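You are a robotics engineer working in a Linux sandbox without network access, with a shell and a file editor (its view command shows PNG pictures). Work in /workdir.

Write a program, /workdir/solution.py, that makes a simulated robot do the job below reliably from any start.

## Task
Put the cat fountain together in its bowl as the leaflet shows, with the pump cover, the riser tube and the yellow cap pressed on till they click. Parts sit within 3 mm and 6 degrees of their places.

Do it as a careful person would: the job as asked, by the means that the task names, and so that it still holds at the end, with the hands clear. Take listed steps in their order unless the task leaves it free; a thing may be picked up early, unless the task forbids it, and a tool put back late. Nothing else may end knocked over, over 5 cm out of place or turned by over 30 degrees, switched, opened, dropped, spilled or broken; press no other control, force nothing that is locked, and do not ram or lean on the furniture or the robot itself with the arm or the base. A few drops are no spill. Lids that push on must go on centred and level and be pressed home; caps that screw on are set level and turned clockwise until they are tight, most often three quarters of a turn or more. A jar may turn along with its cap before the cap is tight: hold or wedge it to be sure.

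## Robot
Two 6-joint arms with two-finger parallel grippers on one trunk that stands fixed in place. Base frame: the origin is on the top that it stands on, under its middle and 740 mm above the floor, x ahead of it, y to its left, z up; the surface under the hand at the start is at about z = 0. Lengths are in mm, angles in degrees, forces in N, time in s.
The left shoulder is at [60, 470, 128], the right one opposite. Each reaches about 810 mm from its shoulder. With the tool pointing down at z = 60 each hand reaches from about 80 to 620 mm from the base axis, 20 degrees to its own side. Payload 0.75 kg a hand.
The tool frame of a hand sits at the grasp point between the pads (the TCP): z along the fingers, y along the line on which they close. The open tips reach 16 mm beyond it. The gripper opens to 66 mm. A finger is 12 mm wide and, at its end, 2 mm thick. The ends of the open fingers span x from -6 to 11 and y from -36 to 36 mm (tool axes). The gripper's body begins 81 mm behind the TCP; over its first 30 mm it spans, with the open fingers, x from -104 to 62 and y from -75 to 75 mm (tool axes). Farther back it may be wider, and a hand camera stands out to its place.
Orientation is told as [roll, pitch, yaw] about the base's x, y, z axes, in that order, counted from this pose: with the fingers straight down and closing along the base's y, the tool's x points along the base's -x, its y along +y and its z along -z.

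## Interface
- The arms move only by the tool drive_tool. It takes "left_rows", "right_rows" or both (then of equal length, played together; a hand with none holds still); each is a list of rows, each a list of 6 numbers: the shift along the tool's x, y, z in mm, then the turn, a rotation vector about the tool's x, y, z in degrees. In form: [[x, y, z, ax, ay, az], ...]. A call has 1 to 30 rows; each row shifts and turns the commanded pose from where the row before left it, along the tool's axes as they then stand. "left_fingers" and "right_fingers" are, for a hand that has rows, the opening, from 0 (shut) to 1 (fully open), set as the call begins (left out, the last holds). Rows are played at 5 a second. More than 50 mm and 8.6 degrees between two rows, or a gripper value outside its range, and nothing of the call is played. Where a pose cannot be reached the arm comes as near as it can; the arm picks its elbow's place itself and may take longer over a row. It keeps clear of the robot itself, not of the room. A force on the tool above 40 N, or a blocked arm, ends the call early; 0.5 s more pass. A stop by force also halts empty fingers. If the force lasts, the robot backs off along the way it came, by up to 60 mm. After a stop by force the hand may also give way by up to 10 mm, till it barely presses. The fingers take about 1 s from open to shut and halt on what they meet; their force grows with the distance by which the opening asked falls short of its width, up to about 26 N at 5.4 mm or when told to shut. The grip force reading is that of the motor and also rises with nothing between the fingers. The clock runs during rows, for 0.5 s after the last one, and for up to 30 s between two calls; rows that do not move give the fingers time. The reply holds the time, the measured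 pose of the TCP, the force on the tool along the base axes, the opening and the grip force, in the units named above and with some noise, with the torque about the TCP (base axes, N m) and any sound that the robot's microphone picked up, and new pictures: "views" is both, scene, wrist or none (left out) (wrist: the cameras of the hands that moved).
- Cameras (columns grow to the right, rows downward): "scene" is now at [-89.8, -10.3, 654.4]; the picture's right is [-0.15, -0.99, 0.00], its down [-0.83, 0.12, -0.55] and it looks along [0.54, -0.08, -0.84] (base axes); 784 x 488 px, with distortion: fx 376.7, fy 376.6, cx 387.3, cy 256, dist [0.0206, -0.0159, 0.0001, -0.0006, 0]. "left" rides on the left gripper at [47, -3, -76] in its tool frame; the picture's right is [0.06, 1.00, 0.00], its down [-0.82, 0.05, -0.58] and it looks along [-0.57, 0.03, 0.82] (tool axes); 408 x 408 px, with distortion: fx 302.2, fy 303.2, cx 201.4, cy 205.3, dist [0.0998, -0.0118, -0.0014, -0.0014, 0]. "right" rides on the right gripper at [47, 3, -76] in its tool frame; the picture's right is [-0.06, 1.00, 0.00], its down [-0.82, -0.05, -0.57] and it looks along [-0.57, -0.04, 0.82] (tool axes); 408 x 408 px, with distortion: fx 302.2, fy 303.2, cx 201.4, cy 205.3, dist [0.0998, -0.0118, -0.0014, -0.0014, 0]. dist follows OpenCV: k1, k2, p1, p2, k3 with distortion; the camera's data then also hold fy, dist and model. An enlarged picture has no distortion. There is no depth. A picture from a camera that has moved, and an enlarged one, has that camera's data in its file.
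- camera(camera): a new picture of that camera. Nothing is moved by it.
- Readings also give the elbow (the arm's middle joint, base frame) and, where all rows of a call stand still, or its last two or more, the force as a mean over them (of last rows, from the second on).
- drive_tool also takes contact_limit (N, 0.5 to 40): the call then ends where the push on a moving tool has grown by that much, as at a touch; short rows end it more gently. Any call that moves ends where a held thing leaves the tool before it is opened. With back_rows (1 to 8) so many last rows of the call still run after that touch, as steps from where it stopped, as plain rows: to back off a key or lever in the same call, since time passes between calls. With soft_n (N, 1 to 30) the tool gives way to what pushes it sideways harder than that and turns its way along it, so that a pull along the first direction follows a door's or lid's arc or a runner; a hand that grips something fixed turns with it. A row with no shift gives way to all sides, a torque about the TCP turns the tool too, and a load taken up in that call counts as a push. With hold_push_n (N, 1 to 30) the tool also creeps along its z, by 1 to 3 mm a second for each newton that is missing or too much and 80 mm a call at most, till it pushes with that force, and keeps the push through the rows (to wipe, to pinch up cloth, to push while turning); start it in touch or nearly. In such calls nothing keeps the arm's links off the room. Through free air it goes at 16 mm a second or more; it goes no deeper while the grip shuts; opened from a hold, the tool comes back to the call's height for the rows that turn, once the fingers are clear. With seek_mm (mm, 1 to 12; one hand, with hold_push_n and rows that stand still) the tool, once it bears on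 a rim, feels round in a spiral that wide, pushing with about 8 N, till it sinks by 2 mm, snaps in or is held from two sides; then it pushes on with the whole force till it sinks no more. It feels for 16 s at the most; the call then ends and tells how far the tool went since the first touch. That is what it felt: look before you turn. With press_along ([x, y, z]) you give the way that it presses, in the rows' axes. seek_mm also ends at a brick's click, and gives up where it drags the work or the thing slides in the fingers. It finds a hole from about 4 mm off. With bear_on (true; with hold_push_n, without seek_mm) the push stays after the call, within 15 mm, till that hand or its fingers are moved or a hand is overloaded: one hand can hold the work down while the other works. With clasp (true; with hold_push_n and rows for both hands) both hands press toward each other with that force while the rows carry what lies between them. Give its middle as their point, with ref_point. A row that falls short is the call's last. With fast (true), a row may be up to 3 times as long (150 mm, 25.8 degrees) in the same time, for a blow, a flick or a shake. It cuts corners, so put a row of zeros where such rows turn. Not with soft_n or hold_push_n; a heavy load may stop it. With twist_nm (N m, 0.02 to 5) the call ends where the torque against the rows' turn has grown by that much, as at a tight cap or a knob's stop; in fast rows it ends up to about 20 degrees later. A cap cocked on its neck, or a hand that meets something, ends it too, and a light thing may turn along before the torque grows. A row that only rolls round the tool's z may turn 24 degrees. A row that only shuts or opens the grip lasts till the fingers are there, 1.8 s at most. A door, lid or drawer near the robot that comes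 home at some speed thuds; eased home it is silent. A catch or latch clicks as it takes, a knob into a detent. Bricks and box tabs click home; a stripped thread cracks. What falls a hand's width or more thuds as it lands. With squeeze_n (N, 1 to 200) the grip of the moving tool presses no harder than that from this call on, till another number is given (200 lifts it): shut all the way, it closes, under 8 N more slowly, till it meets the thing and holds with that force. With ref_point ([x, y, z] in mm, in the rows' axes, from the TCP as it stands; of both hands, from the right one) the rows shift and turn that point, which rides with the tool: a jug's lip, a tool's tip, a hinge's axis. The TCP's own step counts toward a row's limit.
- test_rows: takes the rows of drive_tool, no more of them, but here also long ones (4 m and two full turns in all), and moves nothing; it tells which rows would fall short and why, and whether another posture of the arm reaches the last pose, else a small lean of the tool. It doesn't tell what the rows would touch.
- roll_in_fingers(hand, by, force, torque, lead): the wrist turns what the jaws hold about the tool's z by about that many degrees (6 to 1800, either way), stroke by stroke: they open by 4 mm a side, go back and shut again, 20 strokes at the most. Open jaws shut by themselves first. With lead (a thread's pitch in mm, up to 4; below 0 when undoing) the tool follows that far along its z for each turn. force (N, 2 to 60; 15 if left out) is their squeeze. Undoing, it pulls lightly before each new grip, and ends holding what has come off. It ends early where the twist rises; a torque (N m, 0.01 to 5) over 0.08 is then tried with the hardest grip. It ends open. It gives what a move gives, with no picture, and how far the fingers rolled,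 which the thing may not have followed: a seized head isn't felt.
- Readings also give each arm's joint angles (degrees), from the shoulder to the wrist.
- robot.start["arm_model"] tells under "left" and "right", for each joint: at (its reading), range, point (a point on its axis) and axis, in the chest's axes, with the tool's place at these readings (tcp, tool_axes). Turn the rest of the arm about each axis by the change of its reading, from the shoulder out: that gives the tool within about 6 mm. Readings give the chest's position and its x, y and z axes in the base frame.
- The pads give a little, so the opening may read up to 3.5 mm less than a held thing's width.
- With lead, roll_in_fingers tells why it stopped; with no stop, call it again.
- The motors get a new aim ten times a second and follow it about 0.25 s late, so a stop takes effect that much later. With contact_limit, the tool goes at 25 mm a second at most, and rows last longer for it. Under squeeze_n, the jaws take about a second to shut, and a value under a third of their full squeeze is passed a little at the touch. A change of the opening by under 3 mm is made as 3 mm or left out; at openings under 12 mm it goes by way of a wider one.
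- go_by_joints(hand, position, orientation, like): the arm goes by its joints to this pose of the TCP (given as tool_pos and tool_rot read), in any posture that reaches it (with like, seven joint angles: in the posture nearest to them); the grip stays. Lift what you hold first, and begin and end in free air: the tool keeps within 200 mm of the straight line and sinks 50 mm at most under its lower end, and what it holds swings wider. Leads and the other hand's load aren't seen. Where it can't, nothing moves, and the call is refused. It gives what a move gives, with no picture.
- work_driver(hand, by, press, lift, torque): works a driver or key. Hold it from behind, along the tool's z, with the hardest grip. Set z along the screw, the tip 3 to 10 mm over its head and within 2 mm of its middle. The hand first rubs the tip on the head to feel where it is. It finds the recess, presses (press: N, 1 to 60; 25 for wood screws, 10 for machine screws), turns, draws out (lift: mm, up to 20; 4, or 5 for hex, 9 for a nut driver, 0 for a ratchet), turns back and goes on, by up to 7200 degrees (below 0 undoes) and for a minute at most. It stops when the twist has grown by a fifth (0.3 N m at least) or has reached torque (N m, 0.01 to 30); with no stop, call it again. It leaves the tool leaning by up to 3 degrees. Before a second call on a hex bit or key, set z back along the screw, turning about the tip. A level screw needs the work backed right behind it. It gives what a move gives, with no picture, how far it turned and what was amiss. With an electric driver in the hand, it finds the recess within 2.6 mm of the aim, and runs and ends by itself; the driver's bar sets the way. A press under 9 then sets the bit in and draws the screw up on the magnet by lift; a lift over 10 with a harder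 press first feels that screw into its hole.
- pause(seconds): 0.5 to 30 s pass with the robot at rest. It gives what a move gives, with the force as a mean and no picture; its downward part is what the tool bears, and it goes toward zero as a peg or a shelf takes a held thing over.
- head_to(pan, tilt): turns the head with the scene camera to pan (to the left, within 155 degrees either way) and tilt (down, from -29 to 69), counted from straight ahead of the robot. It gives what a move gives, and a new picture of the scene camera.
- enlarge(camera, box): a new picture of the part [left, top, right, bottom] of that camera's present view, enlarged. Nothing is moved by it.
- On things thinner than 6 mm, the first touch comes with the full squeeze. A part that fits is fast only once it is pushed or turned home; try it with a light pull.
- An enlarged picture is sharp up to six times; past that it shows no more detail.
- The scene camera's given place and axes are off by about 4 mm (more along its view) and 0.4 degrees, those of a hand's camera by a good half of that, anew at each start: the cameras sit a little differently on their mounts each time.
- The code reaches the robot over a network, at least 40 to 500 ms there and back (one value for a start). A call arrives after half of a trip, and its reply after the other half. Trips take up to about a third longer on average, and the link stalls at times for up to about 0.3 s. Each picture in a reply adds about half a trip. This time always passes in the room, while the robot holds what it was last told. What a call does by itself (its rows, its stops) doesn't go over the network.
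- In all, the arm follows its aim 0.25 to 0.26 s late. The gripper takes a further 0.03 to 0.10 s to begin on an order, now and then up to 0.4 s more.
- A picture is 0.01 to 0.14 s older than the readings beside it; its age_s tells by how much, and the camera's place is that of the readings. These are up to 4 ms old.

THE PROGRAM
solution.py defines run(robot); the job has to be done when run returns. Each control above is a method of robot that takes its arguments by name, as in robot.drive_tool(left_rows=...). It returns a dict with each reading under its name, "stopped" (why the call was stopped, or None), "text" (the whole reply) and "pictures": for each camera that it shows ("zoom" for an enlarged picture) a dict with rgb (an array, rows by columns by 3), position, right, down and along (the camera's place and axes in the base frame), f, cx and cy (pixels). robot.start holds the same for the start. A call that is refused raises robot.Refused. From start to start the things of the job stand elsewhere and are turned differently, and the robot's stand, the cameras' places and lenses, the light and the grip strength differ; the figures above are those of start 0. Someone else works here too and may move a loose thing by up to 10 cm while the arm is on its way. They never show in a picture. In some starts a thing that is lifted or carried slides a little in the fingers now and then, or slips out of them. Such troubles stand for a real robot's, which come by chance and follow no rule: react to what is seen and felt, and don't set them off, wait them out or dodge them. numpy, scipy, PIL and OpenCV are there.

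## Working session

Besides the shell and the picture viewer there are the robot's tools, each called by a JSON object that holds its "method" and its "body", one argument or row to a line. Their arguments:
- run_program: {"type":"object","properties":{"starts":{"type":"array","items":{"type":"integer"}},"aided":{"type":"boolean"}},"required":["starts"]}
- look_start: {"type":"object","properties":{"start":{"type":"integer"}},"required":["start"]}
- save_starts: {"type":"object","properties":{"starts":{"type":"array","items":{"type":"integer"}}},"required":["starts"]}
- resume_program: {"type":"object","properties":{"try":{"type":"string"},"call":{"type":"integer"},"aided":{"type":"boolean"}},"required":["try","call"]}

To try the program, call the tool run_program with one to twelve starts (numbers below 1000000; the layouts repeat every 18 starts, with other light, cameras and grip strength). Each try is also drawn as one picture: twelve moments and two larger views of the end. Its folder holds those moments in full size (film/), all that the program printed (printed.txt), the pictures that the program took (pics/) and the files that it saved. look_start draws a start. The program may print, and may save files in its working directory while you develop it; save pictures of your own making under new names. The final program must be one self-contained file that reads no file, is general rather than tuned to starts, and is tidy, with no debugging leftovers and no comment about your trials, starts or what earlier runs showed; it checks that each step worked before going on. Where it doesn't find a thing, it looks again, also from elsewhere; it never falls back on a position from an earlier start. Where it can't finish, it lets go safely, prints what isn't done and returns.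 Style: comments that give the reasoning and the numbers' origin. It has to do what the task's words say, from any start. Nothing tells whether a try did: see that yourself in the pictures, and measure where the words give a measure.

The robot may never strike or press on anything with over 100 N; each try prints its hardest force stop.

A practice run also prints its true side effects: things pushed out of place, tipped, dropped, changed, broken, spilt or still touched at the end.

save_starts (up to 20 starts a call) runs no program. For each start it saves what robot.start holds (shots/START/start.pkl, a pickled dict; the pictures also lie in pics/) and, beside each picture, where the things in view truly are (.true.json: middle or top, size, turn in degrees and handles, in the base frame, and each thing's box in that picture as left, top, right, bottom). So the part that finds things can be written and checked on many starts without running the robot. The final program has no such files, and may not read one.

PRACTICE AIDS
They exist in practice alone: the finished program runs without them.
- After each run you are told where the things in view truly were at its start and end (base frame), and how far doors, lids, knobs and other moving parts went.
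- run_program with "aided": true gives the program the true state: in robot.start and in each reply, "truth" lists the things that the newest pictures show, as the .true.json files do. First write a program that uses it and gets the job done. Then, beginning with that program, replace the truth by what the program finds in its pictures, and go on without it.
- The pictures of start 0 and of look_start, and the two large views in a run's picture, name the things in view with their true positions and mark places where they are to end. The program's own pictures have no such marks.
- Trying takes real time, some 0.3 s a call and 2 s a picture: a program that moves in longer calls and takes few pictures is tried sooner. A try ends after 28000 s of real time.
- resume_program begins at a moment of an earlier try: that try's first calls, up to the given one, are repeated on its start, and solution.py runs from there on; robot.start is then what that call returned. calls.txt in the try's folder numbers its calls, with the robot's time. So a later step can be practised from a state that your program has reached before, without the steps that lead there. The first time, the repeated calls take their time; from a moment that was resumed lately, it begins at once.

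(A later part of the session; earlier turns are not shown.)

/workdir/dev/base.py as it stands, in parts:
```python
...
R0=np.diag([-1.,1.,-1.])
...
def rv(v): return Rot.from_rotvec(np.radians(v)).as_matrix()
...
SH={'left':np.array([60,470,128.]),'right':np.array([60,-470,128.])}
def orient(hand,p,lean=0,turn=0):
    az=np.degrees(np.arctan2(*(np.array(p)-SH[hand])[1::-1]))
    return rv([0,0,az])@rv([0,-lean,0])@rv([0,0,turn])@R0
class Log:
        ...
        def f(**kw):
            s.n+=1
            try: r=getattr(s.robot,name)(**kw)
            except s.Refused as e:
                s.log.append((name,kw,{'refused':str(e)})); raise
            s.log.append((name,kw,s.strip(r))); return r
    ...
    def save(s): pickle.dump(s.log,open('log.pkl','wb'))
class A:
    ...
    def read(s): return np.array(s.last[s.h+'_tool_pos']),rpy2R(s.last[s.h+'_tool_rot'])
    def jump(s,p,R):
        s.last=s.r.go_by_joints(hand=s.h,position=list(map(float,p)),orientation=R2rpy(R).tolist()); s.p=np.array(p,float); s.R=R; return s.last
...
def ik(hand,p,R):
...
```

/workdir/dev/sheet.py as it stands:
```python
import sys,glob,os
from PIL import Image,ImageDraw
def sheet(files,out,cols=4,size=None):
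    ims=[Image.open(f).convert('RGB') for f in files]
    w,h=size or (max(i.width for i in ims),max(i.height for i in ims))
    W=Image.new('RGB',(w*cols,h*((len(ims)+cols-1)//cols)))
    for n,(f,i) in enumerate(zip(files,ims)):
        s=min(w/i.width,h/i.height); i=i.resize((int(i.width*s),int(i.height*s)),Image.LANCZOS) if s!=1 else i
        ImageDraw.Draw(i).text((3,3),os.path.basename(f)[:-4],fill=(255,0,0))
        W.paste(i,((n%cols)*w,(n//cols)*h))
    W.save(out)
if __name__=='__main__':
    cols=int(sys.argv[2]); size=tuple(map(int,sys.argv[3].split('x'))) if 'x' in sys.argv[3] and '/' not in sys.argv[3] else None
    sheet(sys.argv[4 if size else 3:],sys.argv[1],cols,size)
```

```bash
cd /workdir/dev; df -h /workdir | tail -1; cat > vis.py <<'EOF'
class View:
    """A picture as a pinhole camera: axes R (columns right, down, along) at t."""
    def __init__(self, pic):
        rgb = np.ascontiguousarray(pic['rgb'])
        self.f, self.c = float(pic['f']), np.array([pic['cx'], pic['cy']], float)
        if pic.get('dist') is not None:
            k = np.array([[self.f, 0, self.c[0]], [0, pic['fy'], self.c[1]], [0, 0, 1]])
            new = k.copy(); new[1, 1] = self.f
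            rgb = cv2.undistort(rgb, k, np.array(pic['dist'], float), None, new)
        u, _, vt = np.linalg.svd(np.column_stack([pic['right'], pic['down'], pic['along']]))
        self.R, self.t = u @ vt, np.array(pic['position'], float)
        self.rgb = rgb
        self.img = cv2.GaussianBlur(rgb.astype(np.float32), (0, 0), 0.7)
        self.size = np.array(rgb.shape[1::-1])
        self.mask = None
    def project(self, X):
        d = (np.asarray(X) - self.t) @ self.R
        return self.c + self.f * d[..., :2] / np.maximum(d[..., 2:], 1.0)
    def inside(self, uv, m=2):
        return ((uv > m) & (uv < self.size - 1 - m)).all(-1)
    def sample(self, uv, img=None):
        img = self.img if img is None else img
        m = uv.astype(np.float32)
        sh = m.shape[:-1]
        m = m.reshape(sh[0], -1, 2)
        out = cv2.remap(img, m[..., 0], m[..., 1], cv2.INTER_LINEAR, borderMode=cv2.BORDER_REPLICATE)
        return out.reshape(sh + img.shape[2:])
    def ray(self, uv):
        uv = np.asarray(uv, float)
        return np.concatenate([(uv - self.c) / self.f, np.ones(uv.shape[:-1] + (1,))], -1) @ self.R.T
    def on_plane(self, uv, z):
        d = self.ray(uv)
        return self.t + d * ((z - self.t[2]) / d[..., 2:])
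EOF
cat > util.py <<'EOF'
import glob,json,os,pickle,numpy as np
from PIL import Image
np.set_printoptions(suppress=True,precision=2,linewidth=200)
def loadpic(f):
    p=json.load(open(f[:-4]+'.json')); p['rgb']=np.array(Image.open(f).convert('RGB')); return p
def rundir(n): return glob.glob(f'/workdir/runs/{n:03d}_*')[0]
def pic(n,k,cam='*'): return loadpic(glob.glob(rundir(n)+f'/pics/{k:03d}_{cam}.png')[0])
def truth(s): 
    return json.load(open(f'/workdir/shots/{s%18}/pics/000_scene.true.json'))['things']
EOF
cat > geo.py <<'EOF'
# free-geometry calibration: circles (r,z) on one axis seen in several views
from base import *
from util import *
exec(open('/workdir/dev/vis.py').read())
from scipy.optimize import least_squares
def raster(prof):
    m=np.zeros((500,500),np.uint8); cv2.fillPoly(m,[np.round((np.array(prof)+[0,2])*5*16).astype(np.int32)],1,shift=4)
    return cv2.erode(m,np.ones((3,3),np.uint8))
def visible(X,C,m):
    d=C-X; d/=np.linalg.norm(d,axis=1,keepdims=True)
    s=np.r_[np.arange(0.4,10,0.4),np.arange(10,200,1.)]
    P=X[:,None]+d[:,None]*s[None,:,None]
    r=np.clip(np.hypot(P[...,0],P[...,1])*5+.5,0,499).astype(int); z=np.clip((P[...,2]+2)*5+.5,0,499).astype(int)
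    return ~m[z,r].any(1)
def search(v,uv,n,L):
    s=np.arange(-L-1.5,L+1.51,0.5); t=n[:,::-1]*[1,-1]
    g=uv[:,None,None]+s[None,:,None,None]*n[:,None,None]+np.array([-2,-1,0,1,2.])[None,None,:,None]*t[:,None,None]
    I=v.sample(g).mean(2); D=np.linalg.norm(I[:,4:]-I[:,:-4],axis=2); s=s[2:-2]
    pk=(D[:,1:-1]>=D[:,:-2])&(D[:,1:-1]>D[:,2:])
    sc=pk*np.sqrt(D[:,1:-1])*np.exp(-0.5*(s[1:-1]/(0.7*L))**2); k=sc.argmax(1)+1; i=np.arange(len(uv))
    a,b,c=D[i,k-1],D[i,k],D[i,k+1]
    return s[k]+0.25*(a-c)/np.minimum(a-2*b+c,-1e-6),b*(sc.max(1)>0)
def pose(x): return x[:3],rv([x[3],x[4],0])
def pts(c,a): return np.stack([c[0]*np.cos(a),c[0]*np.sin(a),c[1]+0*a],1)
def calib(views,x0,prof,use,fixed,Ls=(6,4,3,2,2,1.5,1.5),freefrom=2,out=None,tiltprior=None,tie=()):
    prof=np.array(prof,float); xs=[np.array(x,float) for x in x0]
    free=[(i,j) for i in use for j in (0,1) if (i,j) not in fixed and (i,j) not in [t[0] for t in tie]]
    for it,L in enumerate(Ls):
        m=raster(prof); obs=[]
        for v,x in zip(views,xs):
            o,R=pose(x); C=R.T@(v.t-o); ob=[]
            for i in use:
                N=int(np.clip(prof[i,0]*v.f/np.linalg.norm(C)*1.5,24,150)); a=np.arange(N)*2*np.pi/N
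                X=pts(prof[i],a); uv=v.project(o+X@R.T); t=v.project(o+pts(prof[i],a+.01)@R.T)-uv
                n=t[:,::-1]*[1,-1]/np.linalg.norm(t,axis=1,keepdims=True)
                ok=visible(X,C,m)&v.inside(uv,4)
                if v.mask is not None: ok&=v.sample(uv,v.mask)==0
                if ok.sum()<3: continue
                s,g=search(v,uv[ok],n[ok],L); k=g>4
                ob.append((i,a[ok][k],(uv[ok]+n[ok]*s[:,None])[k],n[ok][k],np.minimum(g[k]/25,1)))
            obs.append(ob)
        fr=free if it>=freefrom else []
        def unpack(p):
            P=prof.copy()
            for k,(i,j) in enumerate(fr): P[i,j]=p[5*len(views)+k]
            for a,b in tie: P[a]=P[b]
            return P
        def res(p):
            P=unpack(p); out=[]
            for k,(v,ob) in enumerate(zip(views,obs)):
                o,R=pose(p[5*k:5*k+5])
                for i,a,uv,n,w in ob: out.append(((v.project(o+pts(P[i],a)@R.T)-uv)*n).sum(1)*np.sqrt(w))
                out.append(np.tile((p[5*k+3:5*k+5]-x0[k][3:5])/(tiltprior[k] if tiltprior else 5)*0.05,20))
            out.append([0.3*(P[i,j]-prof[i,j]) for i,j in fr])
            return np.concatenate(out)
        r=least_squares(res,np.r_[np.concatenate(xs),[prof[i,j] for i,j in fr]],loss='cauchy',f_scale=max(0.3,L/4),max_nfev=25)
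        xs=[r.x[5*k:5*k+5] for k in range(len(views))]; prof=unpack(r.x)
    print('profile',[tuple(np.round(p,2).tolist()) for p in prof]); print('med res',np.median(abs(r.fun)))
    for x,y in zip(xs,x0): print('  pose',x)
    if out:
        ims=[]; m=raster(prof)
        for v,x in zip(views,xs):
            o,R=pose(x); C=R.T@(v.t-o); al=v.project(o+np.concatenate([pts(p,np.arange(0,6.3,.1)) for p in prof])@R.T)
            lo=np.maximum(al.min(0)-15,0); hi=np.minimum(al.max(0)+15,v.size); k=560/(hi-lo).max()
            im=cv2.warpAffine(v.rgb,np.array([[k,0,-k*lo[0]],[0,k,-k*lo[1]]]),(560,560),flags=cv2.INTER_CUBIC)
            if im[200:360,200:360].mean()<60: im=(255*(im/255.)**.5).astype(np.uint8)
            for i in use:
                X=pts(prof[i],np.arange(0,6.28,.1)); X=X[visible(X,C,m)]
                for u in (v.project(o+X@R.T)-lo)*k: cv2.circle(im,tuple(np.round(u*16).astype(int)),18,(255,0,0),-1,cv2.LINE_AA,4)
            ims.append(im)
        Image.fromarray(np.hstack(ims)).save(out)
    return prof,xs
def init(v,uv,z,h=0):
    X=v.on_plane(np.array(uv,float),z); return [X[0],X[1],0,0,0]
def coarse(v,x,prof,use,rng=45):
    """best image shift of the model on the gradient map -> moved pose"""
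    x=np.array(x,float); m=raster(prof); best=(-1,)
    gx=cv2.Sobel(v.img,cv2.CV_32F,1,0)/8; gy=cv2.Sobel(v.img,cv2.CV_32F,0,1)/8
    G=np.sqrt(np.minimum(np.sqrt((gx**2+gy**2).sum(2)),15)); G=cv2.GaussianBlur(G,(0,0),1.2)
    for dz in range(-24,25,4):
        o,R=pose(x); ray=(o-v.t)/np.linalg.norm(o-v.t); o=o+ray*dz; C=R.T@(v.t-o)
        X=np.concatenate([pts(prof[i],np.arange(0,6.28,.12)) for i in use]); X=X[visible(X,C,m)]
        uv=np.round(v.project(o+X@R.T)).astype(int); Gp=np.pad(G,600); S=np.zeros((2*rng+1,)*2)
        for u,w in uv: S+=Gp[w+600-rng:w+601+rng,u+600-rng:u+601+rng]
        j,i=np.unravel_index(S.argmax(),S.shape)
        if S.max()/len(uv)>best[0]: best=(S.max()/len(uv),o+v.R@[i-rng,j-rng,0]*((o-v.t)@v.R[:,2])/v.f)
    x[:3]=best[1]; return x
def darkmask(v):
    v.mask=cv2.dilate(cv2.morphologyEx(((v.img.max(2)<62)&(np.ptp(v.img,axis=2)<14)).astype(np.uint8),cv2.MORPH_OPEN,np.ones((7,7))),np.ones((11,11))).astype(np.float32)
    return v
EOF
cat > g1.py <<'EOF'
from geo import *
import sys
def go(name,ids,c,prof,use,fixed,tie=(),dark=False,rng=45,**kw):
    print('==',name)
    V=[View(pic(*i)) for i in ids]
    if dark: V=[darkmask(v) if i[0]!=3 else v for v,i in zip(V,ids)]
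    x0=[coarse(v,[*c,0,0,0],prof,use,rng) for v in V]
    return calib(V,x0,prof,use,fixed,out=f'/workdir/pics/g_{name}.png',tiltprior=[0.2 if i[0]==3 else 5 for i in ids],tie=tie,**kw)
if __name__=='__main__':
    go('sleeve',[(3,12),(5,25),(5,30)],(184,-106),[(23.5,0),(29.5,0),(29.5,26),(23.5,26)],[0,1,2,3],[(2,0),(2,1)],tie=[((3,1),(2,1))])
    go('bowl',[(3,9),(5,6),(5,11)],(368,-74),[(0,0),(80,0),(86,6),(86,72),(81,72),(81,48),(78,47),(78,12),(73,5),(29,5),(29,11),(24,11),(22,5),(0,5)],[2,3,4,10,11],[(3,0),(3,1)],dark=True)
    go('cap',[(3,20),(5,82),(5,87)],(227,34),[(0,0),(11.5,0),(11.5,13),(8,16),(0,16)],[1,2,3],[(2,0),(3,1)],rng=70)
    go('cover',[(3,18),(5,55)],(277,-393),[(0,0),(23,0),(23,12),(22,13),(5,13),(5,21),(3.5,24),(0,24)],[1,2,3,6],[(2,0),(6,1)],rng=60)
EOF
python3 g1.py; python3 sheet.py ../pics/a.png 1 1680x560 ../pics/g_{sleeve,bowl,cap,cover}.png
```

```text
/dev/vda        252G  1.5G   80G   2% /
== sleeve
profile [(24.9, -0.76), (29.52, 0.2), (29.5, 26.0), (23.77, 26.0)]
med res 0.09931327591625567
  pose [ 188.89 -109.99   -1.31   -0.09   -0.15]
  pose [183.68 -96.12  -1.22   0.97  -2.9 ]
  pose [179.59 -95.98   2.99   1.01  -2.43]
== bowl
profile [(0.0, 0.0), (80.0, 0.0), (85.61, 8.36), (86.0, 72.0), (80.03, 72.01), (81.0, 48.0), (78.0, 47.0), (78.0, 12.0), (73.0, 5.0), (29.0, 5.0), (28.78, 11.63), (23.7, 12.49), (22.0, 5.0), (0.0, 5.0)]
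med res 0.17044097980360123
  pose [372.71 -77.36   0.4   -0.11  -0.09]
  pose [376.21 -63.86  -1.06  -1.33  -1.94]
  pose [375.69 -57.61   4.62  -0.16  -0.82]
== cap
profile [(0.0, 0.0), (11.49, 0.64), (11.5, 12.44), (7.98, 16.0), (0.0, 16.0)]
med res 0.09548557892632387
  pose [232.    30.4   -0.42  -0.01  -0.28]
  pose [232.57  34.3   -2.23   0.55  -2.14]
  pose [226.    31.63  -2.13   0.01  -0.13]
== cover
profile [(0.0, 0.0), (23.09, 0.15), (23.0, 12.88), (22.02, 14.05), (5.0, 13.0), (5.0, 21.0), (3.37, 24.0), (0.0, 24.0)]
med res 0.14441669798670478
  pose [ 282.41 -397.85   -0.37   -0.16   -0.05]
  pose [ 280.63 -393.03    0.79   -1.32   -2.86]
```

View /workdir/pics/a.png

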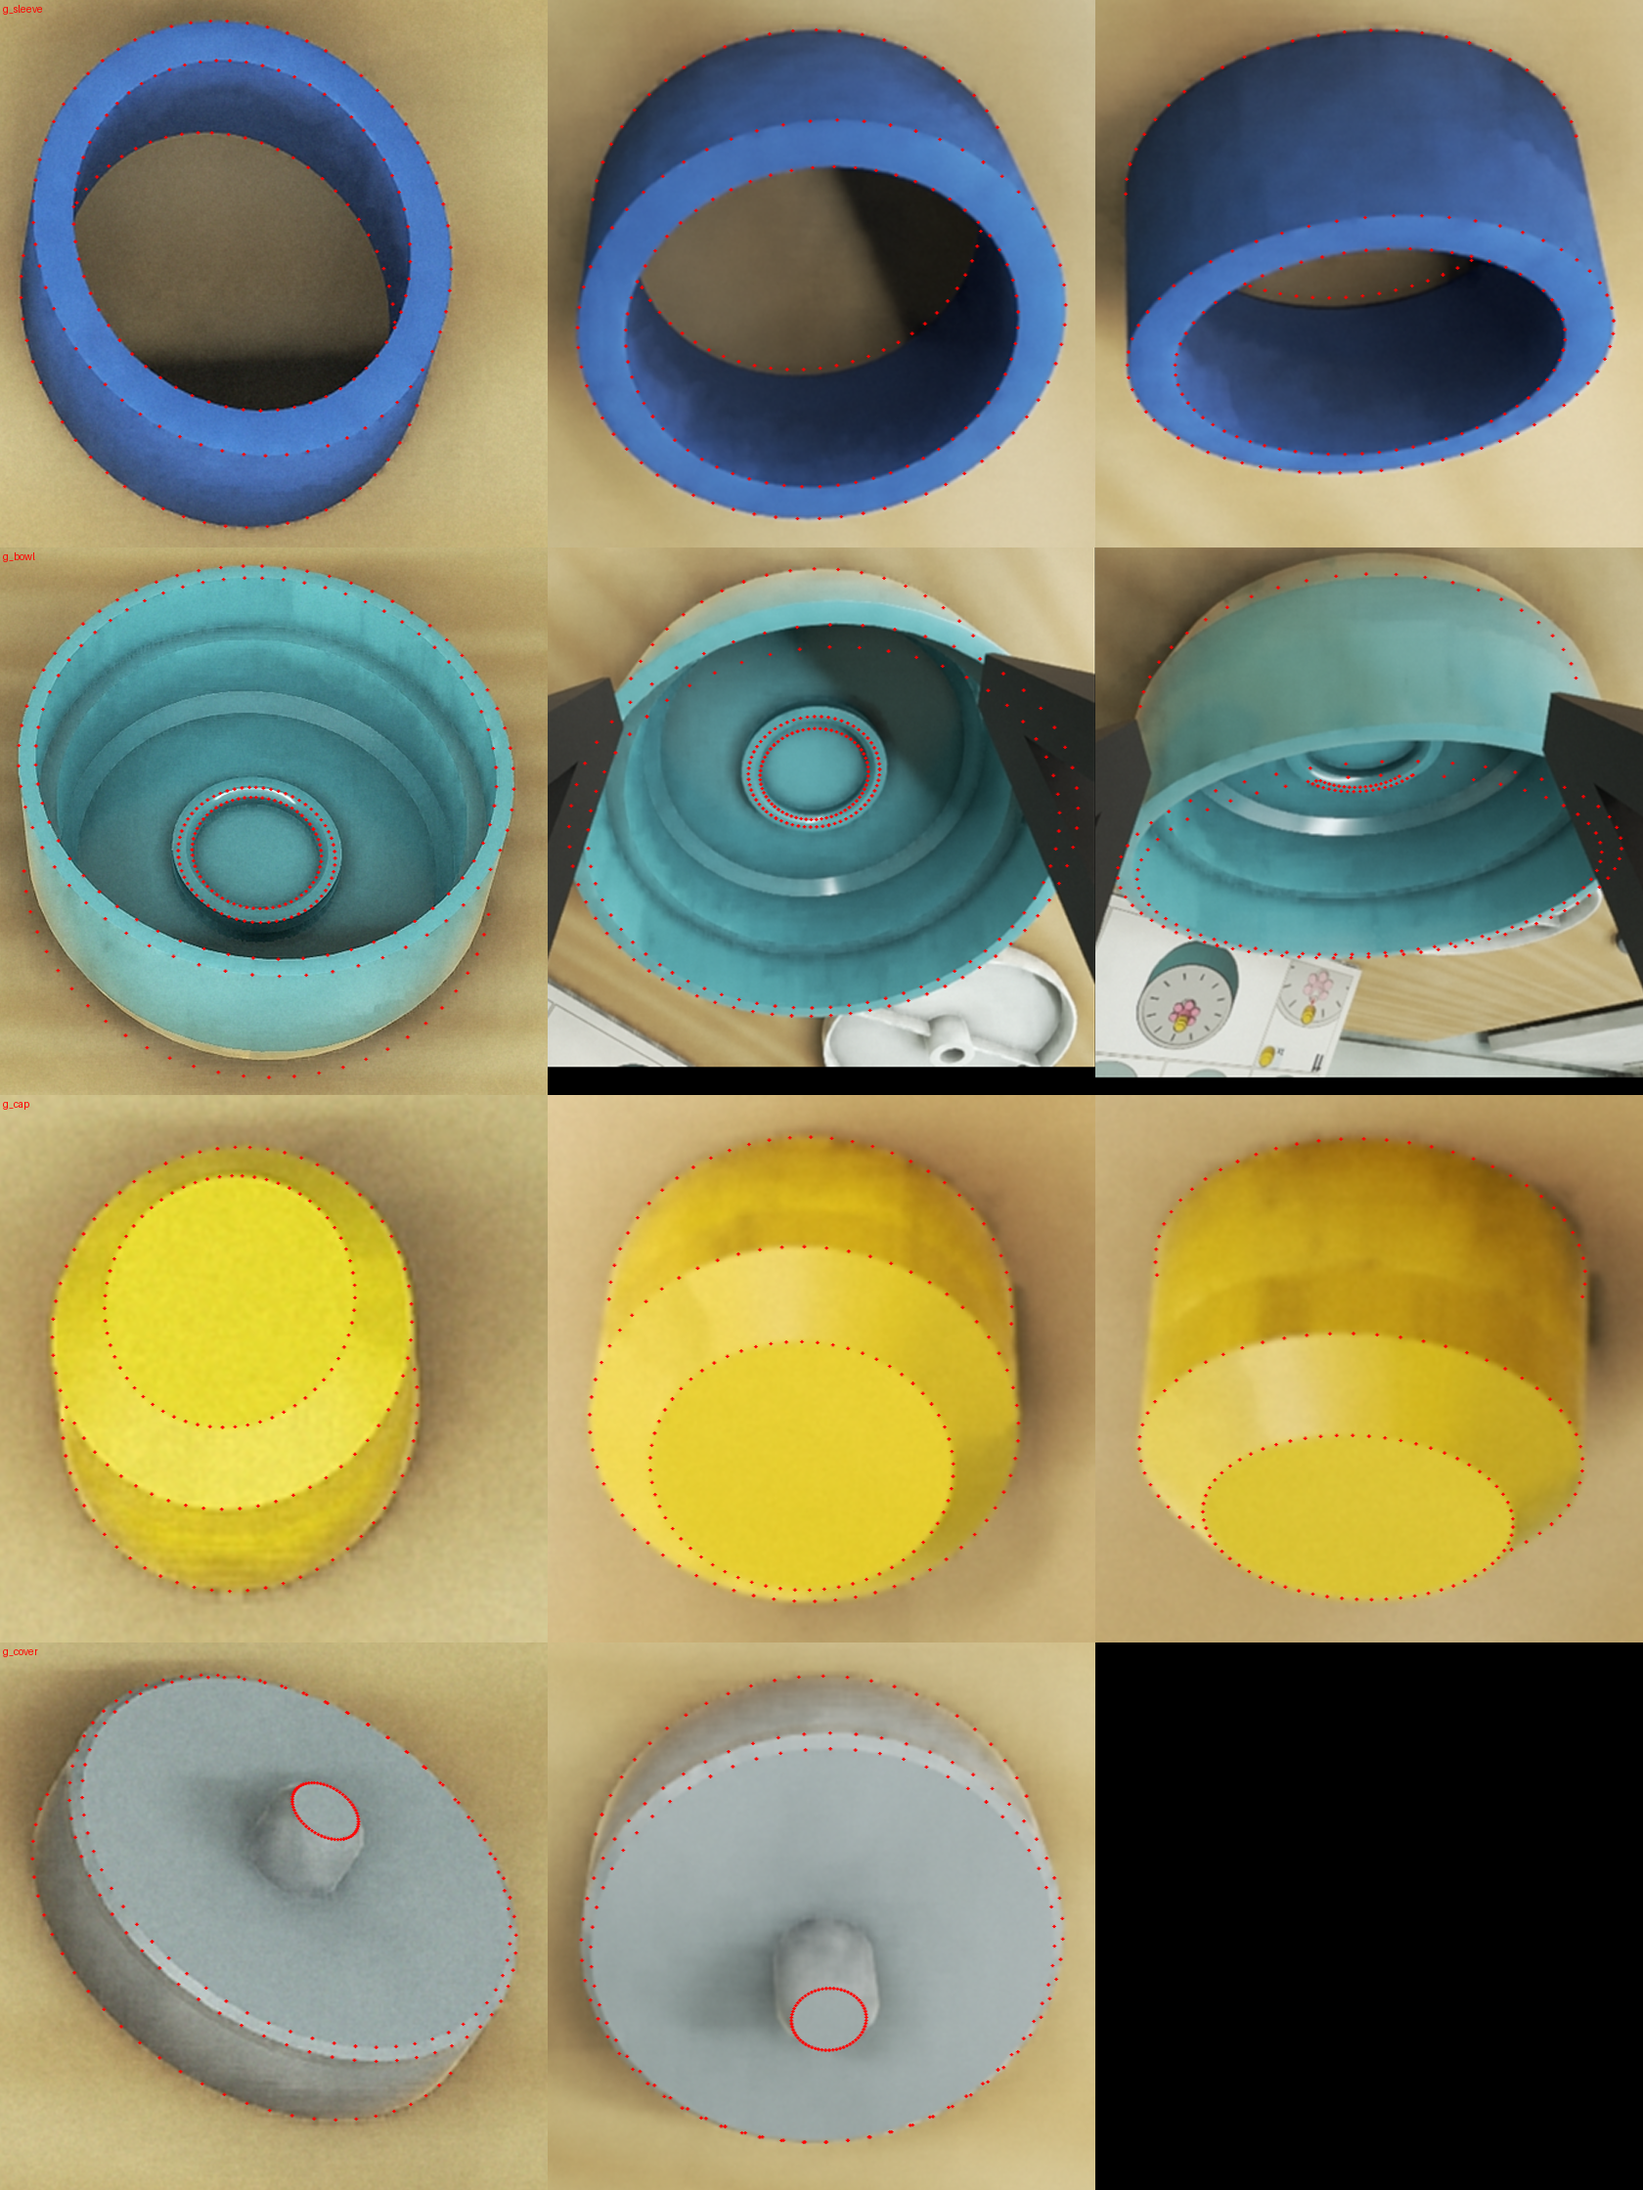

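```bash
cd /workdir/dev; cat > g2.py <<'EOF'
from g1 import *
from scipy.ndimage import maximum_filter
def hough(V,xs,rr,zz,out,step=0.2,top=22,k=2):
    r=np.arange(*rr,step); z=np.arange(*zz,step); H=np.zeros((len(z),len(r))); a=np.arange(0,6.28,.07)
    for v,x in zip(V,xs):
        o,R=pose(x); g=v.img.astype(np.float32); gx=cv2.Sobel(g,cv2.CV_32F,1,0)/8; gy=cv2.Sobel(g,cv2.CV_32F,0,1)/8
        for j,zj in enumerate(z):
            X=np.stack([r[:,None]*np.cos(a),r[:,None]*np.sin(a),zj+0*r[:,None]*a],-1); uv=v.project(o+X@R.T)
            t=np.roll(uv,-1,1)-np.roll(uv,1,1); t/=np.linalg.norm(t,axis=2,keepdims=True)+1e-9
            Gx,Gy=v.sample(uv,gx),v.sample(uv,gy)
            n=np.linalg.norm(Gx*t[...,1:]-Gy*t[...,:1],axis=2); tt=np.linalg.norm(Gx*t[...,:1]+Gy*t[...,1:],axis=2)
            H[j]+=np.sqrt(np.clip(n-3*tt,0,9)).mean(1)
    pk=np.argwhere((H==maximum_filter(H,7))); pk=pk[np.argsort(-H[tuple(pk.T)])][:top]
    print(' '.join(f'({r[i]:.1f},{z[j]:.1f}):{H[j,i]:.1f}' for j,i in pk))
if __name__=='__main__':
    ids=[(3,9),(5,6),(5,11)]
    prof,xs=go('bowl',ids,(368,-74),[(0,0),(80,0),(80,6),(86,16),(86,72),(80,72),(80,5),(0,5)],[4,5],[(4,0),(4,1)],tie=[((5,1),(4,1))],dark=True)
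    V=[View(pic(*i)) for i in ids]
    hough(V,xs,(15,40),(-2,25),None,top=10); hough(V,xs,(60,90),(-2,70),None,top=16)
    ids=[(3,10),(5,15)]
    prof,xs=go('pump',ids,(241,-288),[(0,0),(23,0),(23,19),(12,19),(12,22),(0,22)],[2],[(2,0),(2,1)],rng=60)
    V=[View(pic(*i)) for i in ids]
    hough(V,xs,(3,26),(-3,26),None,step=0.1)
    ids=[(3,13),(5,62),(5,67)]
    prof,xs=go('carrier',ids,(437,135),[(0,0),(79,0),(79,12),(76,12),(76,3),(13,3),(13,22),(8,22),(8,0)],[2,6,7],[(2,0),(6,1)],tie=[((7,1),(6,1))],dark=True)
    V=[View(pic(*i)) for i in ids]
    hough(V,xs,(3,20),(-3,26),None,top=8);hough(V,xs,(68,84),(-3,20),None,top=10)
    ids=[(3,16),(5,45)]
    prof,xs=go('dish',ids,(426,-290),[(0,0),(85,0),(85,5),(13,5),(13,22),(8,22),(8,0)],[2,4,5],[(2,0),(4,1)],tie=[((5,1),(4,1))],dark=True)
    V=[View(pic(*i)) for i in ids]
    hough(V,xs,(3,20),(-3,26),None,top=8);hough(V,xs,(68,88),(-3,20),None,top=10)
    ids=[(3,17),(5,50)]
    prof,xs=go('flower',ids,(261,-509),[(8.5,0),(12.5,0),(12.5,18),(8.5,18)],[2,3],[(2,0),(2,1)],tie=[((3,1),(2,1))],rng=60)
    V=[View(pic(*i)) for i in ids]
    hough(V,xs,(3,30),(-3,22),None,top=8,step=.1)
EOF
python3 g2.py; python3 sheet.py ../pics/a.png 1 1200x400 ../pics/g_{pump,carrier,dish,flower}.png
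```

```text
== bowl
profile [(0.0, 0.0), (80.0, 0.0), (80.0, 6.0), (86.0, 16.0), (86.0, 72.0), (80.04, 72.0), (80.0, 5.0), (0.0, 5.0)]
med res 0.1222940670003024
  pose [372.77 -77.35   0.34  -0.1   -0.1 ]
  pose [376.25 -64.08  -1.    -0.99  -1.55]
  pose [382.65 -53.2    2.36   0.79  -0.4 ]
(23.6,11.6):5.7 (26.2,7.4):5.1 (24.0,3.8):5.0 (21.4,7.2):4.9 (25.2,8.8):4.9 (25.2,5.8):4.9 (22.6,10.0):4.8 (20.6,5.4):4.7 (20.6,9.8):4.7 (21.4,11.6):4.6
(87.0,69.8):4.8 (78.4,6.4):4.1 (76.6,8.2):4.0 (79.0,48.6):3.7 (84.8,69.4):3.6 (74.6,10.0):3.4 (80.6,47.6):3.3 (73.8,-1.8):3.3 (72.2,14.0):3.3 (72.6,50.0):3.3 (81.0,3.2):3.2 (84.0,2.4):3.2 (66.2,8.0):3.2 (84.6,43.0):3.2 (72.2,-0.2):3.1 (85.4,42.8):3.1
== pump
profile [(0.0, 0.0), (23.0, 0.0), (23.0, 19.0), (12.0, 19.0), (12.0, 22.0), (0.0, 22.0)]
med res 0.050872256999991455
  pose [ 245.41 -292.7    -1.36   -0.08   -0.24]
  pose [ 243.69 -283.17   -1.35   -0.21   -3.27]
(12.0,22.9):5.3 (6.5,18.0):5.2 (22.9,18.8):5.1 (12.5,22.1):4.7 (7.6,20.0):4.1 (13.3,21.0):3.8 (11.1,20.8):3.5 (12.1,19.1):3.4 (11.5,20.3):3.4 (7.9,15.6):3.3 (13.9,20.0):3.3 (11.6,21.7):3.0 (13.7,21.9):3.0 (23.2,3.5):3.0 (23.1,2.4):2.9 (10.9,24.9):2.8 (9.0,17.3):2.7 (23.1,7.5):2.6 (22.4,1.1):2.6 (8.9,14.1):2.5 (22.3,6.0):2.5 (22.8,6.7):2.5
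== carrier
profile [(0.0, 0.0), (79.0, 0.0), (79.0, 11.82), (76.0, 12.0), (76.0, 3.0), (13.0, 3.0), (13.64, 22.0), (7.53, 22.0), (8.0, 0.0)]
med res 0.1820019812256337
  pose [434.04 129.5   11.09   0.25  -1.32]
  pose [441.3  141.94   2.17   0.93  -2.65]
  pose [454.59 127.09   4.76   0.5   -0.94]
(7.8,22.2):7.3 (13.4,22.0):5.5 (10.4,25.8):4.1 (3.2,16.2):3.5 (14.2,9.8):3.3 (17.8,16.0):3.2 (14.0,13.6):3.1 (16.6,17.8):3.0
(77.2,2.6):6.5 (75.4,16.6):5.5 (74.0,-2.0):5.4 (73.6,6.2):5.3 (77.0,15.2):5.3 (78.6,11.2):5.2 (73.4,7.6):5.2 (73.6,4.6):5.0 (68.6,5.4):5.0 (80.4,9.0):4.8
== dish
profile [(0.0, 0.0), (85.0, 0.0), (85.0, 4.07), (13.0, 5.0), (13.55, 22.0), (7.6, 22.0), (8.0, 0.0)]
med res 0.17845590506845843
  pose [ 424.89 -290.88    9.39   -0.84   -1.39]
  pose [ 429.46 -290.6     5.69   -0.71   -3.99]
(7.4,21.8):6.0 (7.6,21.8):6.0 (7.8,21.8):6.0 (8.0,21.8):6.0 (8.2,21.8):6.0 (7.4,22.0):6.0 (7.8,22.0):6.0 (7.6,22.0):6.0
(83.4,6.4):4.8 (84.6,4.0):4.4 (74.4,7.6):3.7 (81.8,-3.0):3.0 (76.4,4.8):3.0 (78.6,0.2):3.0 (75.6,6.0):2.9 (80.6,-2.0):2.9 (74.8,4.8):2.7 (86.8,6.2):2.7
== flower
profile [(8.5, 0.0), (12.5, 0.0), (12.5, 18.0), (8.26, 18.0)]
med res 0.06285355362736923
  pose [ 279.96 -535.26  -28.23   -0.1     0.  ]
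  pose [ 265.15 -515.44   -3.98   -2.35   -1.69]
(8.5,17.9):6.0 (12.4,17.9):4.9 (7.8,16.8):4.4 (10.2,20.7):2.8 (10.2,15.4):2.6 (12.7,4.9):2.3 (9.5,14.4):2.2 (10.0,13.6):1.8
```

View /workdir/pics/a.png

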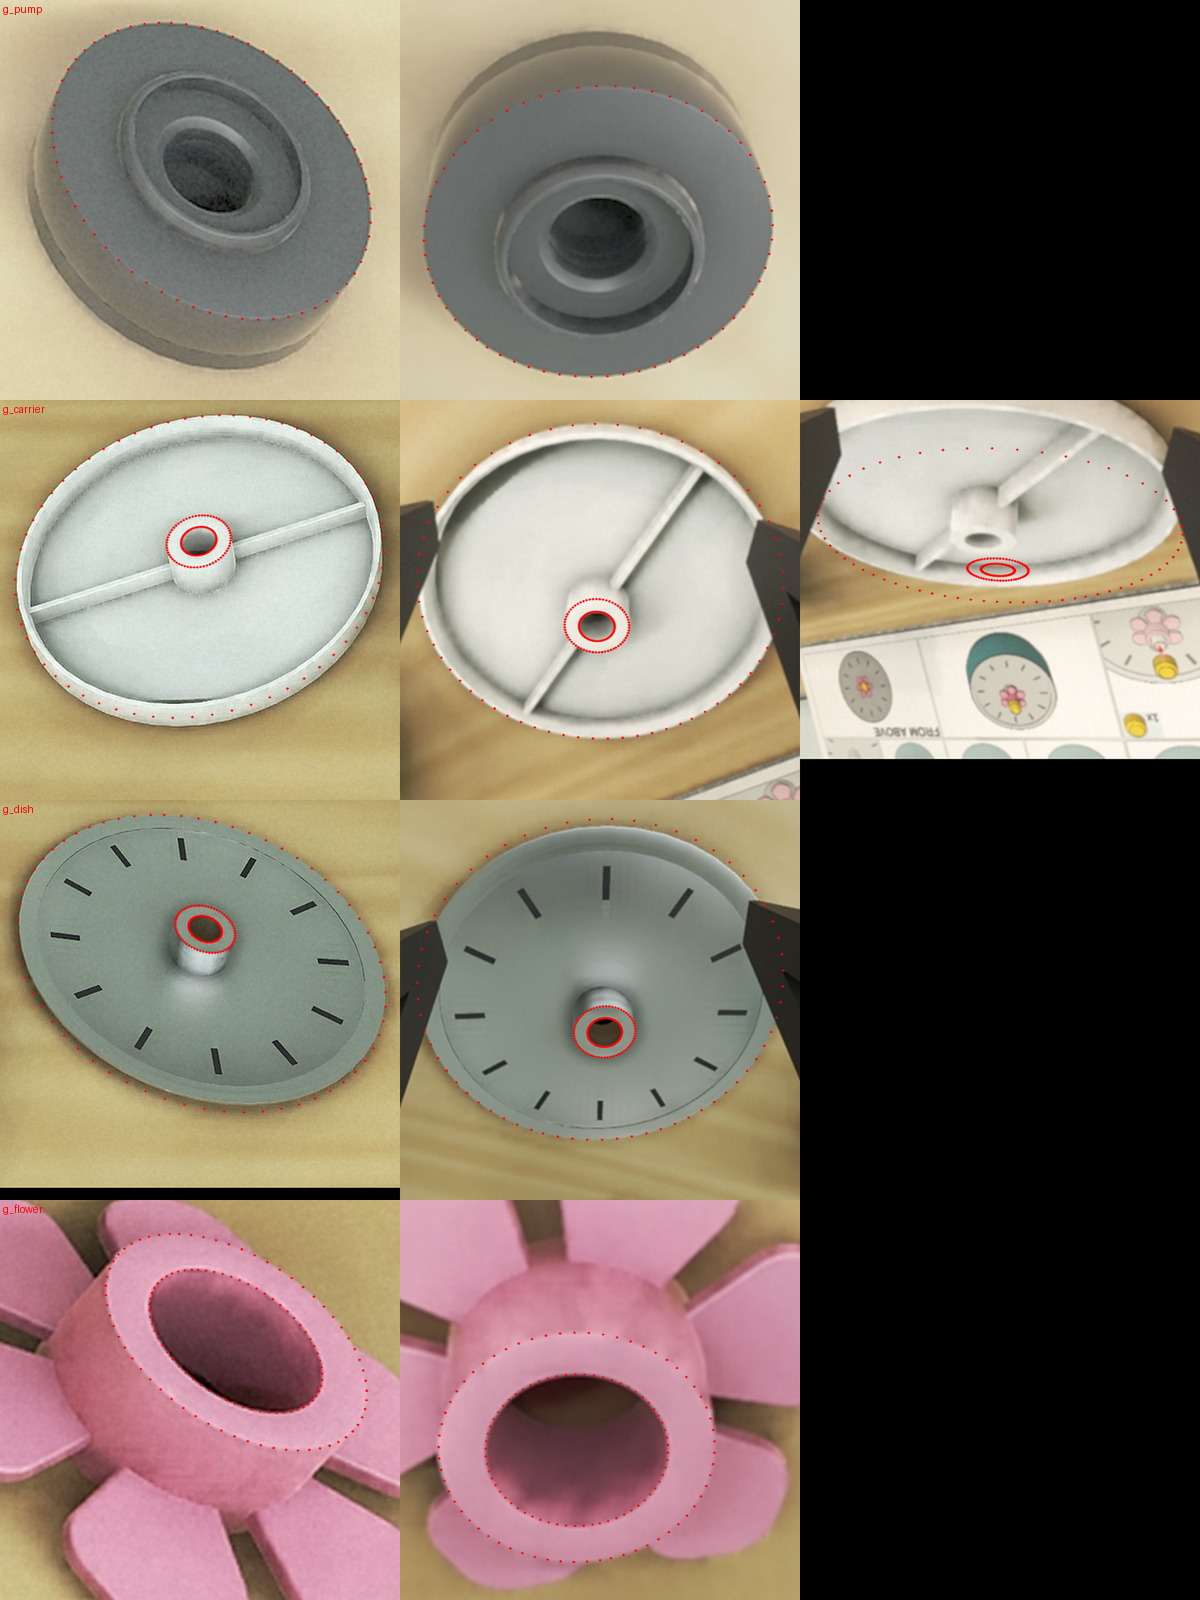

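```bash
cd /workdir; cat > dev/e3.py <<'EOF'
def run(robot):
    robot=Log(robot)
    rng=np.random.default_rng(1)
    try:
        arms={h:A(robot,h) for h in SH}
        T={t['name']:t for t in robot.start['truth']}
        arms['left'].jump([300,450,250],R0)
        arms['right'].jump([300,-450,250],R0)
        b=np.array(T['fountain bowl']['centre']); b[2]=40
        robot.head_to(pan=float(np.degrees(np.arctan2(b[1],b[0]+30))),tilt=56)
        robot.enlarge(camera='scene',box=[300,190,484,310])
        for h in ('right','left'):
            a=arms[h]; n=0
            while n<22:
                lean=rng.uniform(-10,25); turn=rng.choice([0,0,rng.uniform(-120,120)])
                R=rv([*rng.normal(0,4,2),0])@orient(h,b,lean,turn)
                p=b+rng.normal(0,15,3)-R@np.array([-0.57,0,0.82])*rng.uniform(150,260)-R@[47,0,-76]
                q=ik(h,p,R)
                if p[2]<115 or q is None or q[2]<35 or abs(q[4])>120 or p[0]>430: continue
                a.go([a.p[0],a.p[1],max(a.p[2],150)])
                try: a.jump([p[0],p[1],max(p[2],150)],R)
                except robot.Refused as e: print(e); continue
                a.go(p+rng.normal(0,6,3),R)
                r=a.go(p,R,wait=3,views='wrist'); n+=1
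            a.go([a.p[0],a.p[1],max(a.p[2],160)])
            a.jump([300,SH[h][1],250],R0)
    finally: robot.save()
EOF
cat dev/base.py dev/e3.py > solution.py
```

```text
(no output)
```

{"method": "run_program", "body": {
  "starts": [1,4,7],
  "aided": true
}}

```text
start 1: the program ran to its end; ended at 255 s after 184 calls; force stops 0; side effects: none; picture: runs/006_start1/film.png
truly, at the start (base frame, mm): fountain bowl middle [331.0, -12.0, 36.0], turned -88.0 degrees; fountain pump middle [64.0, -137.0, 11.0], turned -38.0 degrees; impeller middle [195.0, 31.0, 11.0], turned -134.0 degrees; foam sleeve middle [2.0, 129.0, 13.0], turned -44.0 degrees; filter carrier middle [365.0, 180.0, 11.0], turned 86.0 degrees; filter cartridge middle [440.0, -404.0, 10.0], turned -58.0 degrees; filter cartridge middle [370.0, 385.0, 10.0], turned -73.0 degrees; drinking dish middle [365.0, -205.0, 11.0], turned -90.0 degrees; fountain flower middle [83.0, -333.0, 9.0], turned 150.0 degrees; pump cover middle [194.0, -211.0, 12.0], turned 69.0 degrees; riser tube middle [220.0, 264.0, 50.0], turned -80.0 degrees; bubbler cap middle [275.0, 443.0, 8.0], turned 27.0 degrees; drying holder middle [224.0, 238.0, 14.0], turned -80.0 degrees; leaflet middle [626.0, -78.0, 133.0], turned -91.0 degrees
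truly, at the end (base frame, mm): fountain bowl middle [331.0, -12.0, 36.0], turned -88.0 degrees; fountain pump middle [64.0, -137.0, 11.0], turned -38.0 degrees; impeller middle [195.0, 31.0, 11.0], turned -134.0 degrees; foam sleeve middle [2.0, 129.0, 13.0], turned -44.0 degrees; filter carrier middle [365.0, 180.0, 11.0], turned 86.0 degrees; filter cartridge middle [440.0, -404.0, 10.0], turned -58.0 degrees; filter cartridge middle [370.0, 385.0, 10.0], turned -73.0 degrees; drinking dish middle [365.0, -205.0, 11.0], turned -90.0 degrees; fountain flower middle [83.0, -333.0, 9.0], turned 150.0 degrees; pump cover middle [194.0, -211.0, 12.0], turned 69.0 degrees; riser tube middle [220.0, 264.0, 50.0], turned -80.0 degrees; bubbler cap middle [275.0, 443.0, 8.0], turned 27.0 degrees; drying holder middle [224.0, 238.0, 14.0], turned -80.0 degrees

start 4: the program ran to its end; ended at 242 s after 184 calls; force stops 0; side effects: none; picture: runs/006_start4/film.png
truly, at the start (base frame, mm): fountain bowl middle [285.0, -48.0, 36.0], turned -90.0 degrees; fountain pump middle [81.0, -298.0, 11.0], turned -144.0 degrees; impeller middle [71.0, 165.0, 11.0], turned 42.0 degrees; foam sleeve middle [144.0, -178.0, 13.0], turned 16.0 degrees; filter carrier middle [354.0, 179.0, 11.0], turned 69.0 degrees; filter cartridge middle [242.0, -419.0, 10.0], turned -177.0 degrees; filter cartridge middle [320.0, 401.0, 10.0], turned 104.0 degrees; drinking dish middle [289.0, -272.0, 11.0], turned -87.0 degrees; fountain flower middle [387.0, -411.0, 9.0], turned -105.0 degrees; pump cover middle [23.0, -203.0, 12.0], turned -160.0 degrees; riser tube middle [165.0, 296.0, 50.0], turned -92.0 degrees; bubbler cap middle [95.0, 278.0, 8.0], turned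 -151.0 degrees; leaflet middle [578.0, -1.0, 133.0], turned -90.0 degrees; drying holder middle [164.0, 270.0, 14.0], turned -92.0 degrees
truly, at the end (base frame, mm): fountain bowl middle [285.0, -48.0, 36.0], turned -90.0 degrees; fountain pump middle [81.0, -298.0, 11.0], turned -144.0 degrees; impeller middle [71.0, 165.0, 11.0], turned 42.0 degrees; foam sleeve middle [144.0, -178.0, 13.0], turned 16.0 degrees; filter carrier middle [354.0, 179.0, 11.0], turned 69.0 degrees; filter cartridge middle [242.0, -419.0, 10.0], turned -177.0 degrees; filter cartridge middle [320.0, 401.0, 10.0], turned 104.0 degrees; drinking dish middle [289.0, -272.0, 11.0], turned -87.0 degrees; fountain flower middle [387.0, -411.0, 9.0], turned -105.0 degrees; pump cover middle [23.0, -203.0, 12.0], turned -160.0 degrees; riser tube middle [165.0, 296.0, 50.0], turned -92.0 degrees; bubbler cap middle [95.0, 278.0, 8.0], turned -151.0 degrees; drying holder middle [164.0, 270.0, 14.0], turned -92.0 degrees

start 7: the program ran to its end; ended at 210 s after 184 calls; force stops 0; side effects: none; picture: runs/006_start7/film.png
truly, at the start (base frame, mm): fountain bowl middle [261.0, 6.0, 36.0], turned -87.0 degrees; fountain pump middle [112.0, -69.0, 11.0], turned -154.0 degrees; impeller middle [95.0, 34.0, 11.0], turned -23.0 degrees; foam sleeve middle [22.0, 113.0, 13.0], turned -52.0 degrees; filter carrier middle [286.0, 205.0, 11.0], turned 89.0 degrees; filter cartridge middle [356.0, -426.0, 10.0], turned -68.0 degrees; filter cartridge middle [307.0, 388.0, 10.0], turned -174.0 degrees; drinking dish middle [321.0, -238.0, 11.0], turned -90.0 degrees; fountain flower middle [73.0, -267.0, 9.0], turned 121.0 degrees; pump cover middle [185.0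, -381.0, 12.0], turned -79.0 degrees; riser tube middle [159.0, 315.0, 50.0], turned -87.0 degrees; bubbler cap middle [162.0, 189.0, 8.0], turned 34.0 degrees; leaflet middle [535.0, -17.0, 133.0], turned -88.0 degrees; drying holder middle [160.0, 289.0, 14.0], turned -87.0 degrees
truly, at the end (base frame, mm): fountain bowl middle [261.0, 6.0, 36.0], turned -87.0 degrees; fountain pump middle [112.0, -69.0, 11.0], turned -154.0 degrees; impeller middle [95.0, 34.0, 11.0], turned -23.0 degrees; foam sleeve middle [22.0, 113.0, 13.0], turned -52.0 degrees; filter carrier middle [286.0, 205.0, 11.0], turned 89.0 degrees; filter cartridge middle [356.0, -426.0, 10.0], turned -68.0 degrees; filter cartridge middle [307.0, 388.0, 10.0], turned -174.0 degrees; drinking dish middle [321.0, -238.0, 11.0], turned -90.0 degrees; fountain flower middle [73.0, -267.0, 9.0], turned 121.0 degrees; pump cover middle [185.0, -381.0, 12.0], turned -79.0 degrees; riser tube middle [159.0, 315.0, 50.0], turned -87.0 degrees; bubbler cap middle [162.0, 189.0, 8.0], turned 34.0 degrees; drying holder middle [160.0, 289.0, 14.0], turned -87.0 degrees
```

```bash
ls /workdir/runs
```

```text
002_start0
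003_start0
004_start0
005_start0
006_start1
006_start4
006_start7
```

```bash
cd /workdir/dev; cat >> util.py <<'EOF'
def loadlog(d):
    """log entries with their pictures' file names attached (matched by order)"""
    if not d.startswith('/'): d='/workdir/runs/'+d
    log=pickle.load(open(d+'/log.pkl','rb'))
    files={}
    for f in sorted(glob.glob(d+'/pics/*.png'),key=lambda f:int(os.path.basename(f).split('_')[0])): files.setdefault(os.path.basename(f)[:-4].split('_')[1],[]).append(f)
    for n,kw,r in log:
        for c,P in r.get('pictures',{}).items():
            P['file']=files[c].pop(0) if files.get(c) else None
    return log
EOF
cat > g3.py <<'EOF'
from geo import *
log=loadlog('006_start1')
F=[r['pictures']['right']['file'] for n,kw,r in log[1:] if 'right' in r.get('pictures',{})]
V=[darkmask(View(loadpic(f))) for f in F[:8]]
prof=[(0,0),(80,0),(80,6),(86,16),(86,72),(80,72),(80,50),(76,48),(76,10),(72,6),(31.5,6),(31.5,14),(27.5,14),(24,11),(24,6),(0,6)]
x0=[coarse(v,[331,-12,0,0,0],prof,[4,5],40) for v in V]
p,xs=calib(V,x0,prof,[4,5],[(4,0),(4,1),(5,0),(5,1)],Ls=(6,5,4,3,2,2))
# rectified radial profiles: mean colour on the far side, for the circle at each z
v=V[0]
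ims=[]
for v,x in list(zip(V,xs))[:3]:
    o,R=pose(x); C=R.T@(v.t-o); az=np.arctan2(C[1],C[0]); print('cam r,z',np.hypot(*C[:2]),C[2])
    g=np.arange(-90,90,0.3); z=14
    X=np.stack([g[None,:]*np.cos(az)-g[:,None]*np.sin(az),g[None,:]*np.sin(az)+g[:,None]*np.cos(az),z+0*g[None]*g[:,None]],-1)
    im=v.sample(v.project(o+X@R.T),v.rgb).copy()
    for k in range(-80,81,10): cv2.line(im,(int((k+90)/.3),295),(int((k+90)/.3),305),(255,0,0)); cv2.line(im,(295,int((k+90)/.3)),(305,int((k+90)/.3)),(255,0,0))
    ims.append(im)
Image.fromarray(np.hstack(ims)).save('../pics/a.png')
pickle.dump((F[:8],xs),open('g3.pkl','wb'))
EOF
python3 g3.py
```

```text
profile [(0.0, 0.0), (80.0, 0.0), (80.0, 6.0), (86.0, 16.0), (86.0, 72.0), (80.0, 72.0), (80.0, 50.0), (76.0, 48.0), (76.0, 10.0), (72.0, 6.0), (31.5, 6.0), (31.5, 14.0), (27.5, 14.0), (24.0, 11.0), (24.0, 6.0), (0.0, 6.0)]
med res 0.1444058108761272
  pose [321.3  -14.6   10.7    1.62   0.98]
  pose [326.06 -12.47   7.63   2.86   2.88]
  pose [320.38 -15.47   5.56   2.01   0.88]
  pose [326.05  -8.03   1.44   1.31   1.53]
  pose [325.43 -10.14   8.41   2.95   2.8 ]
  pose [333.67  -0.39   4.91   0.36   1.69]
  pose [325.13 -15.96  10.47   0.53   2.17]
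  pose [329.93 -13.34   8.12  -0.08  -1.54]
cam r,z 118.15330263990924 203.2404162676937
cam r,z 134.98684084048392 193.7437576008734
cam r,z 94.47107691856992 178.681482417765
```

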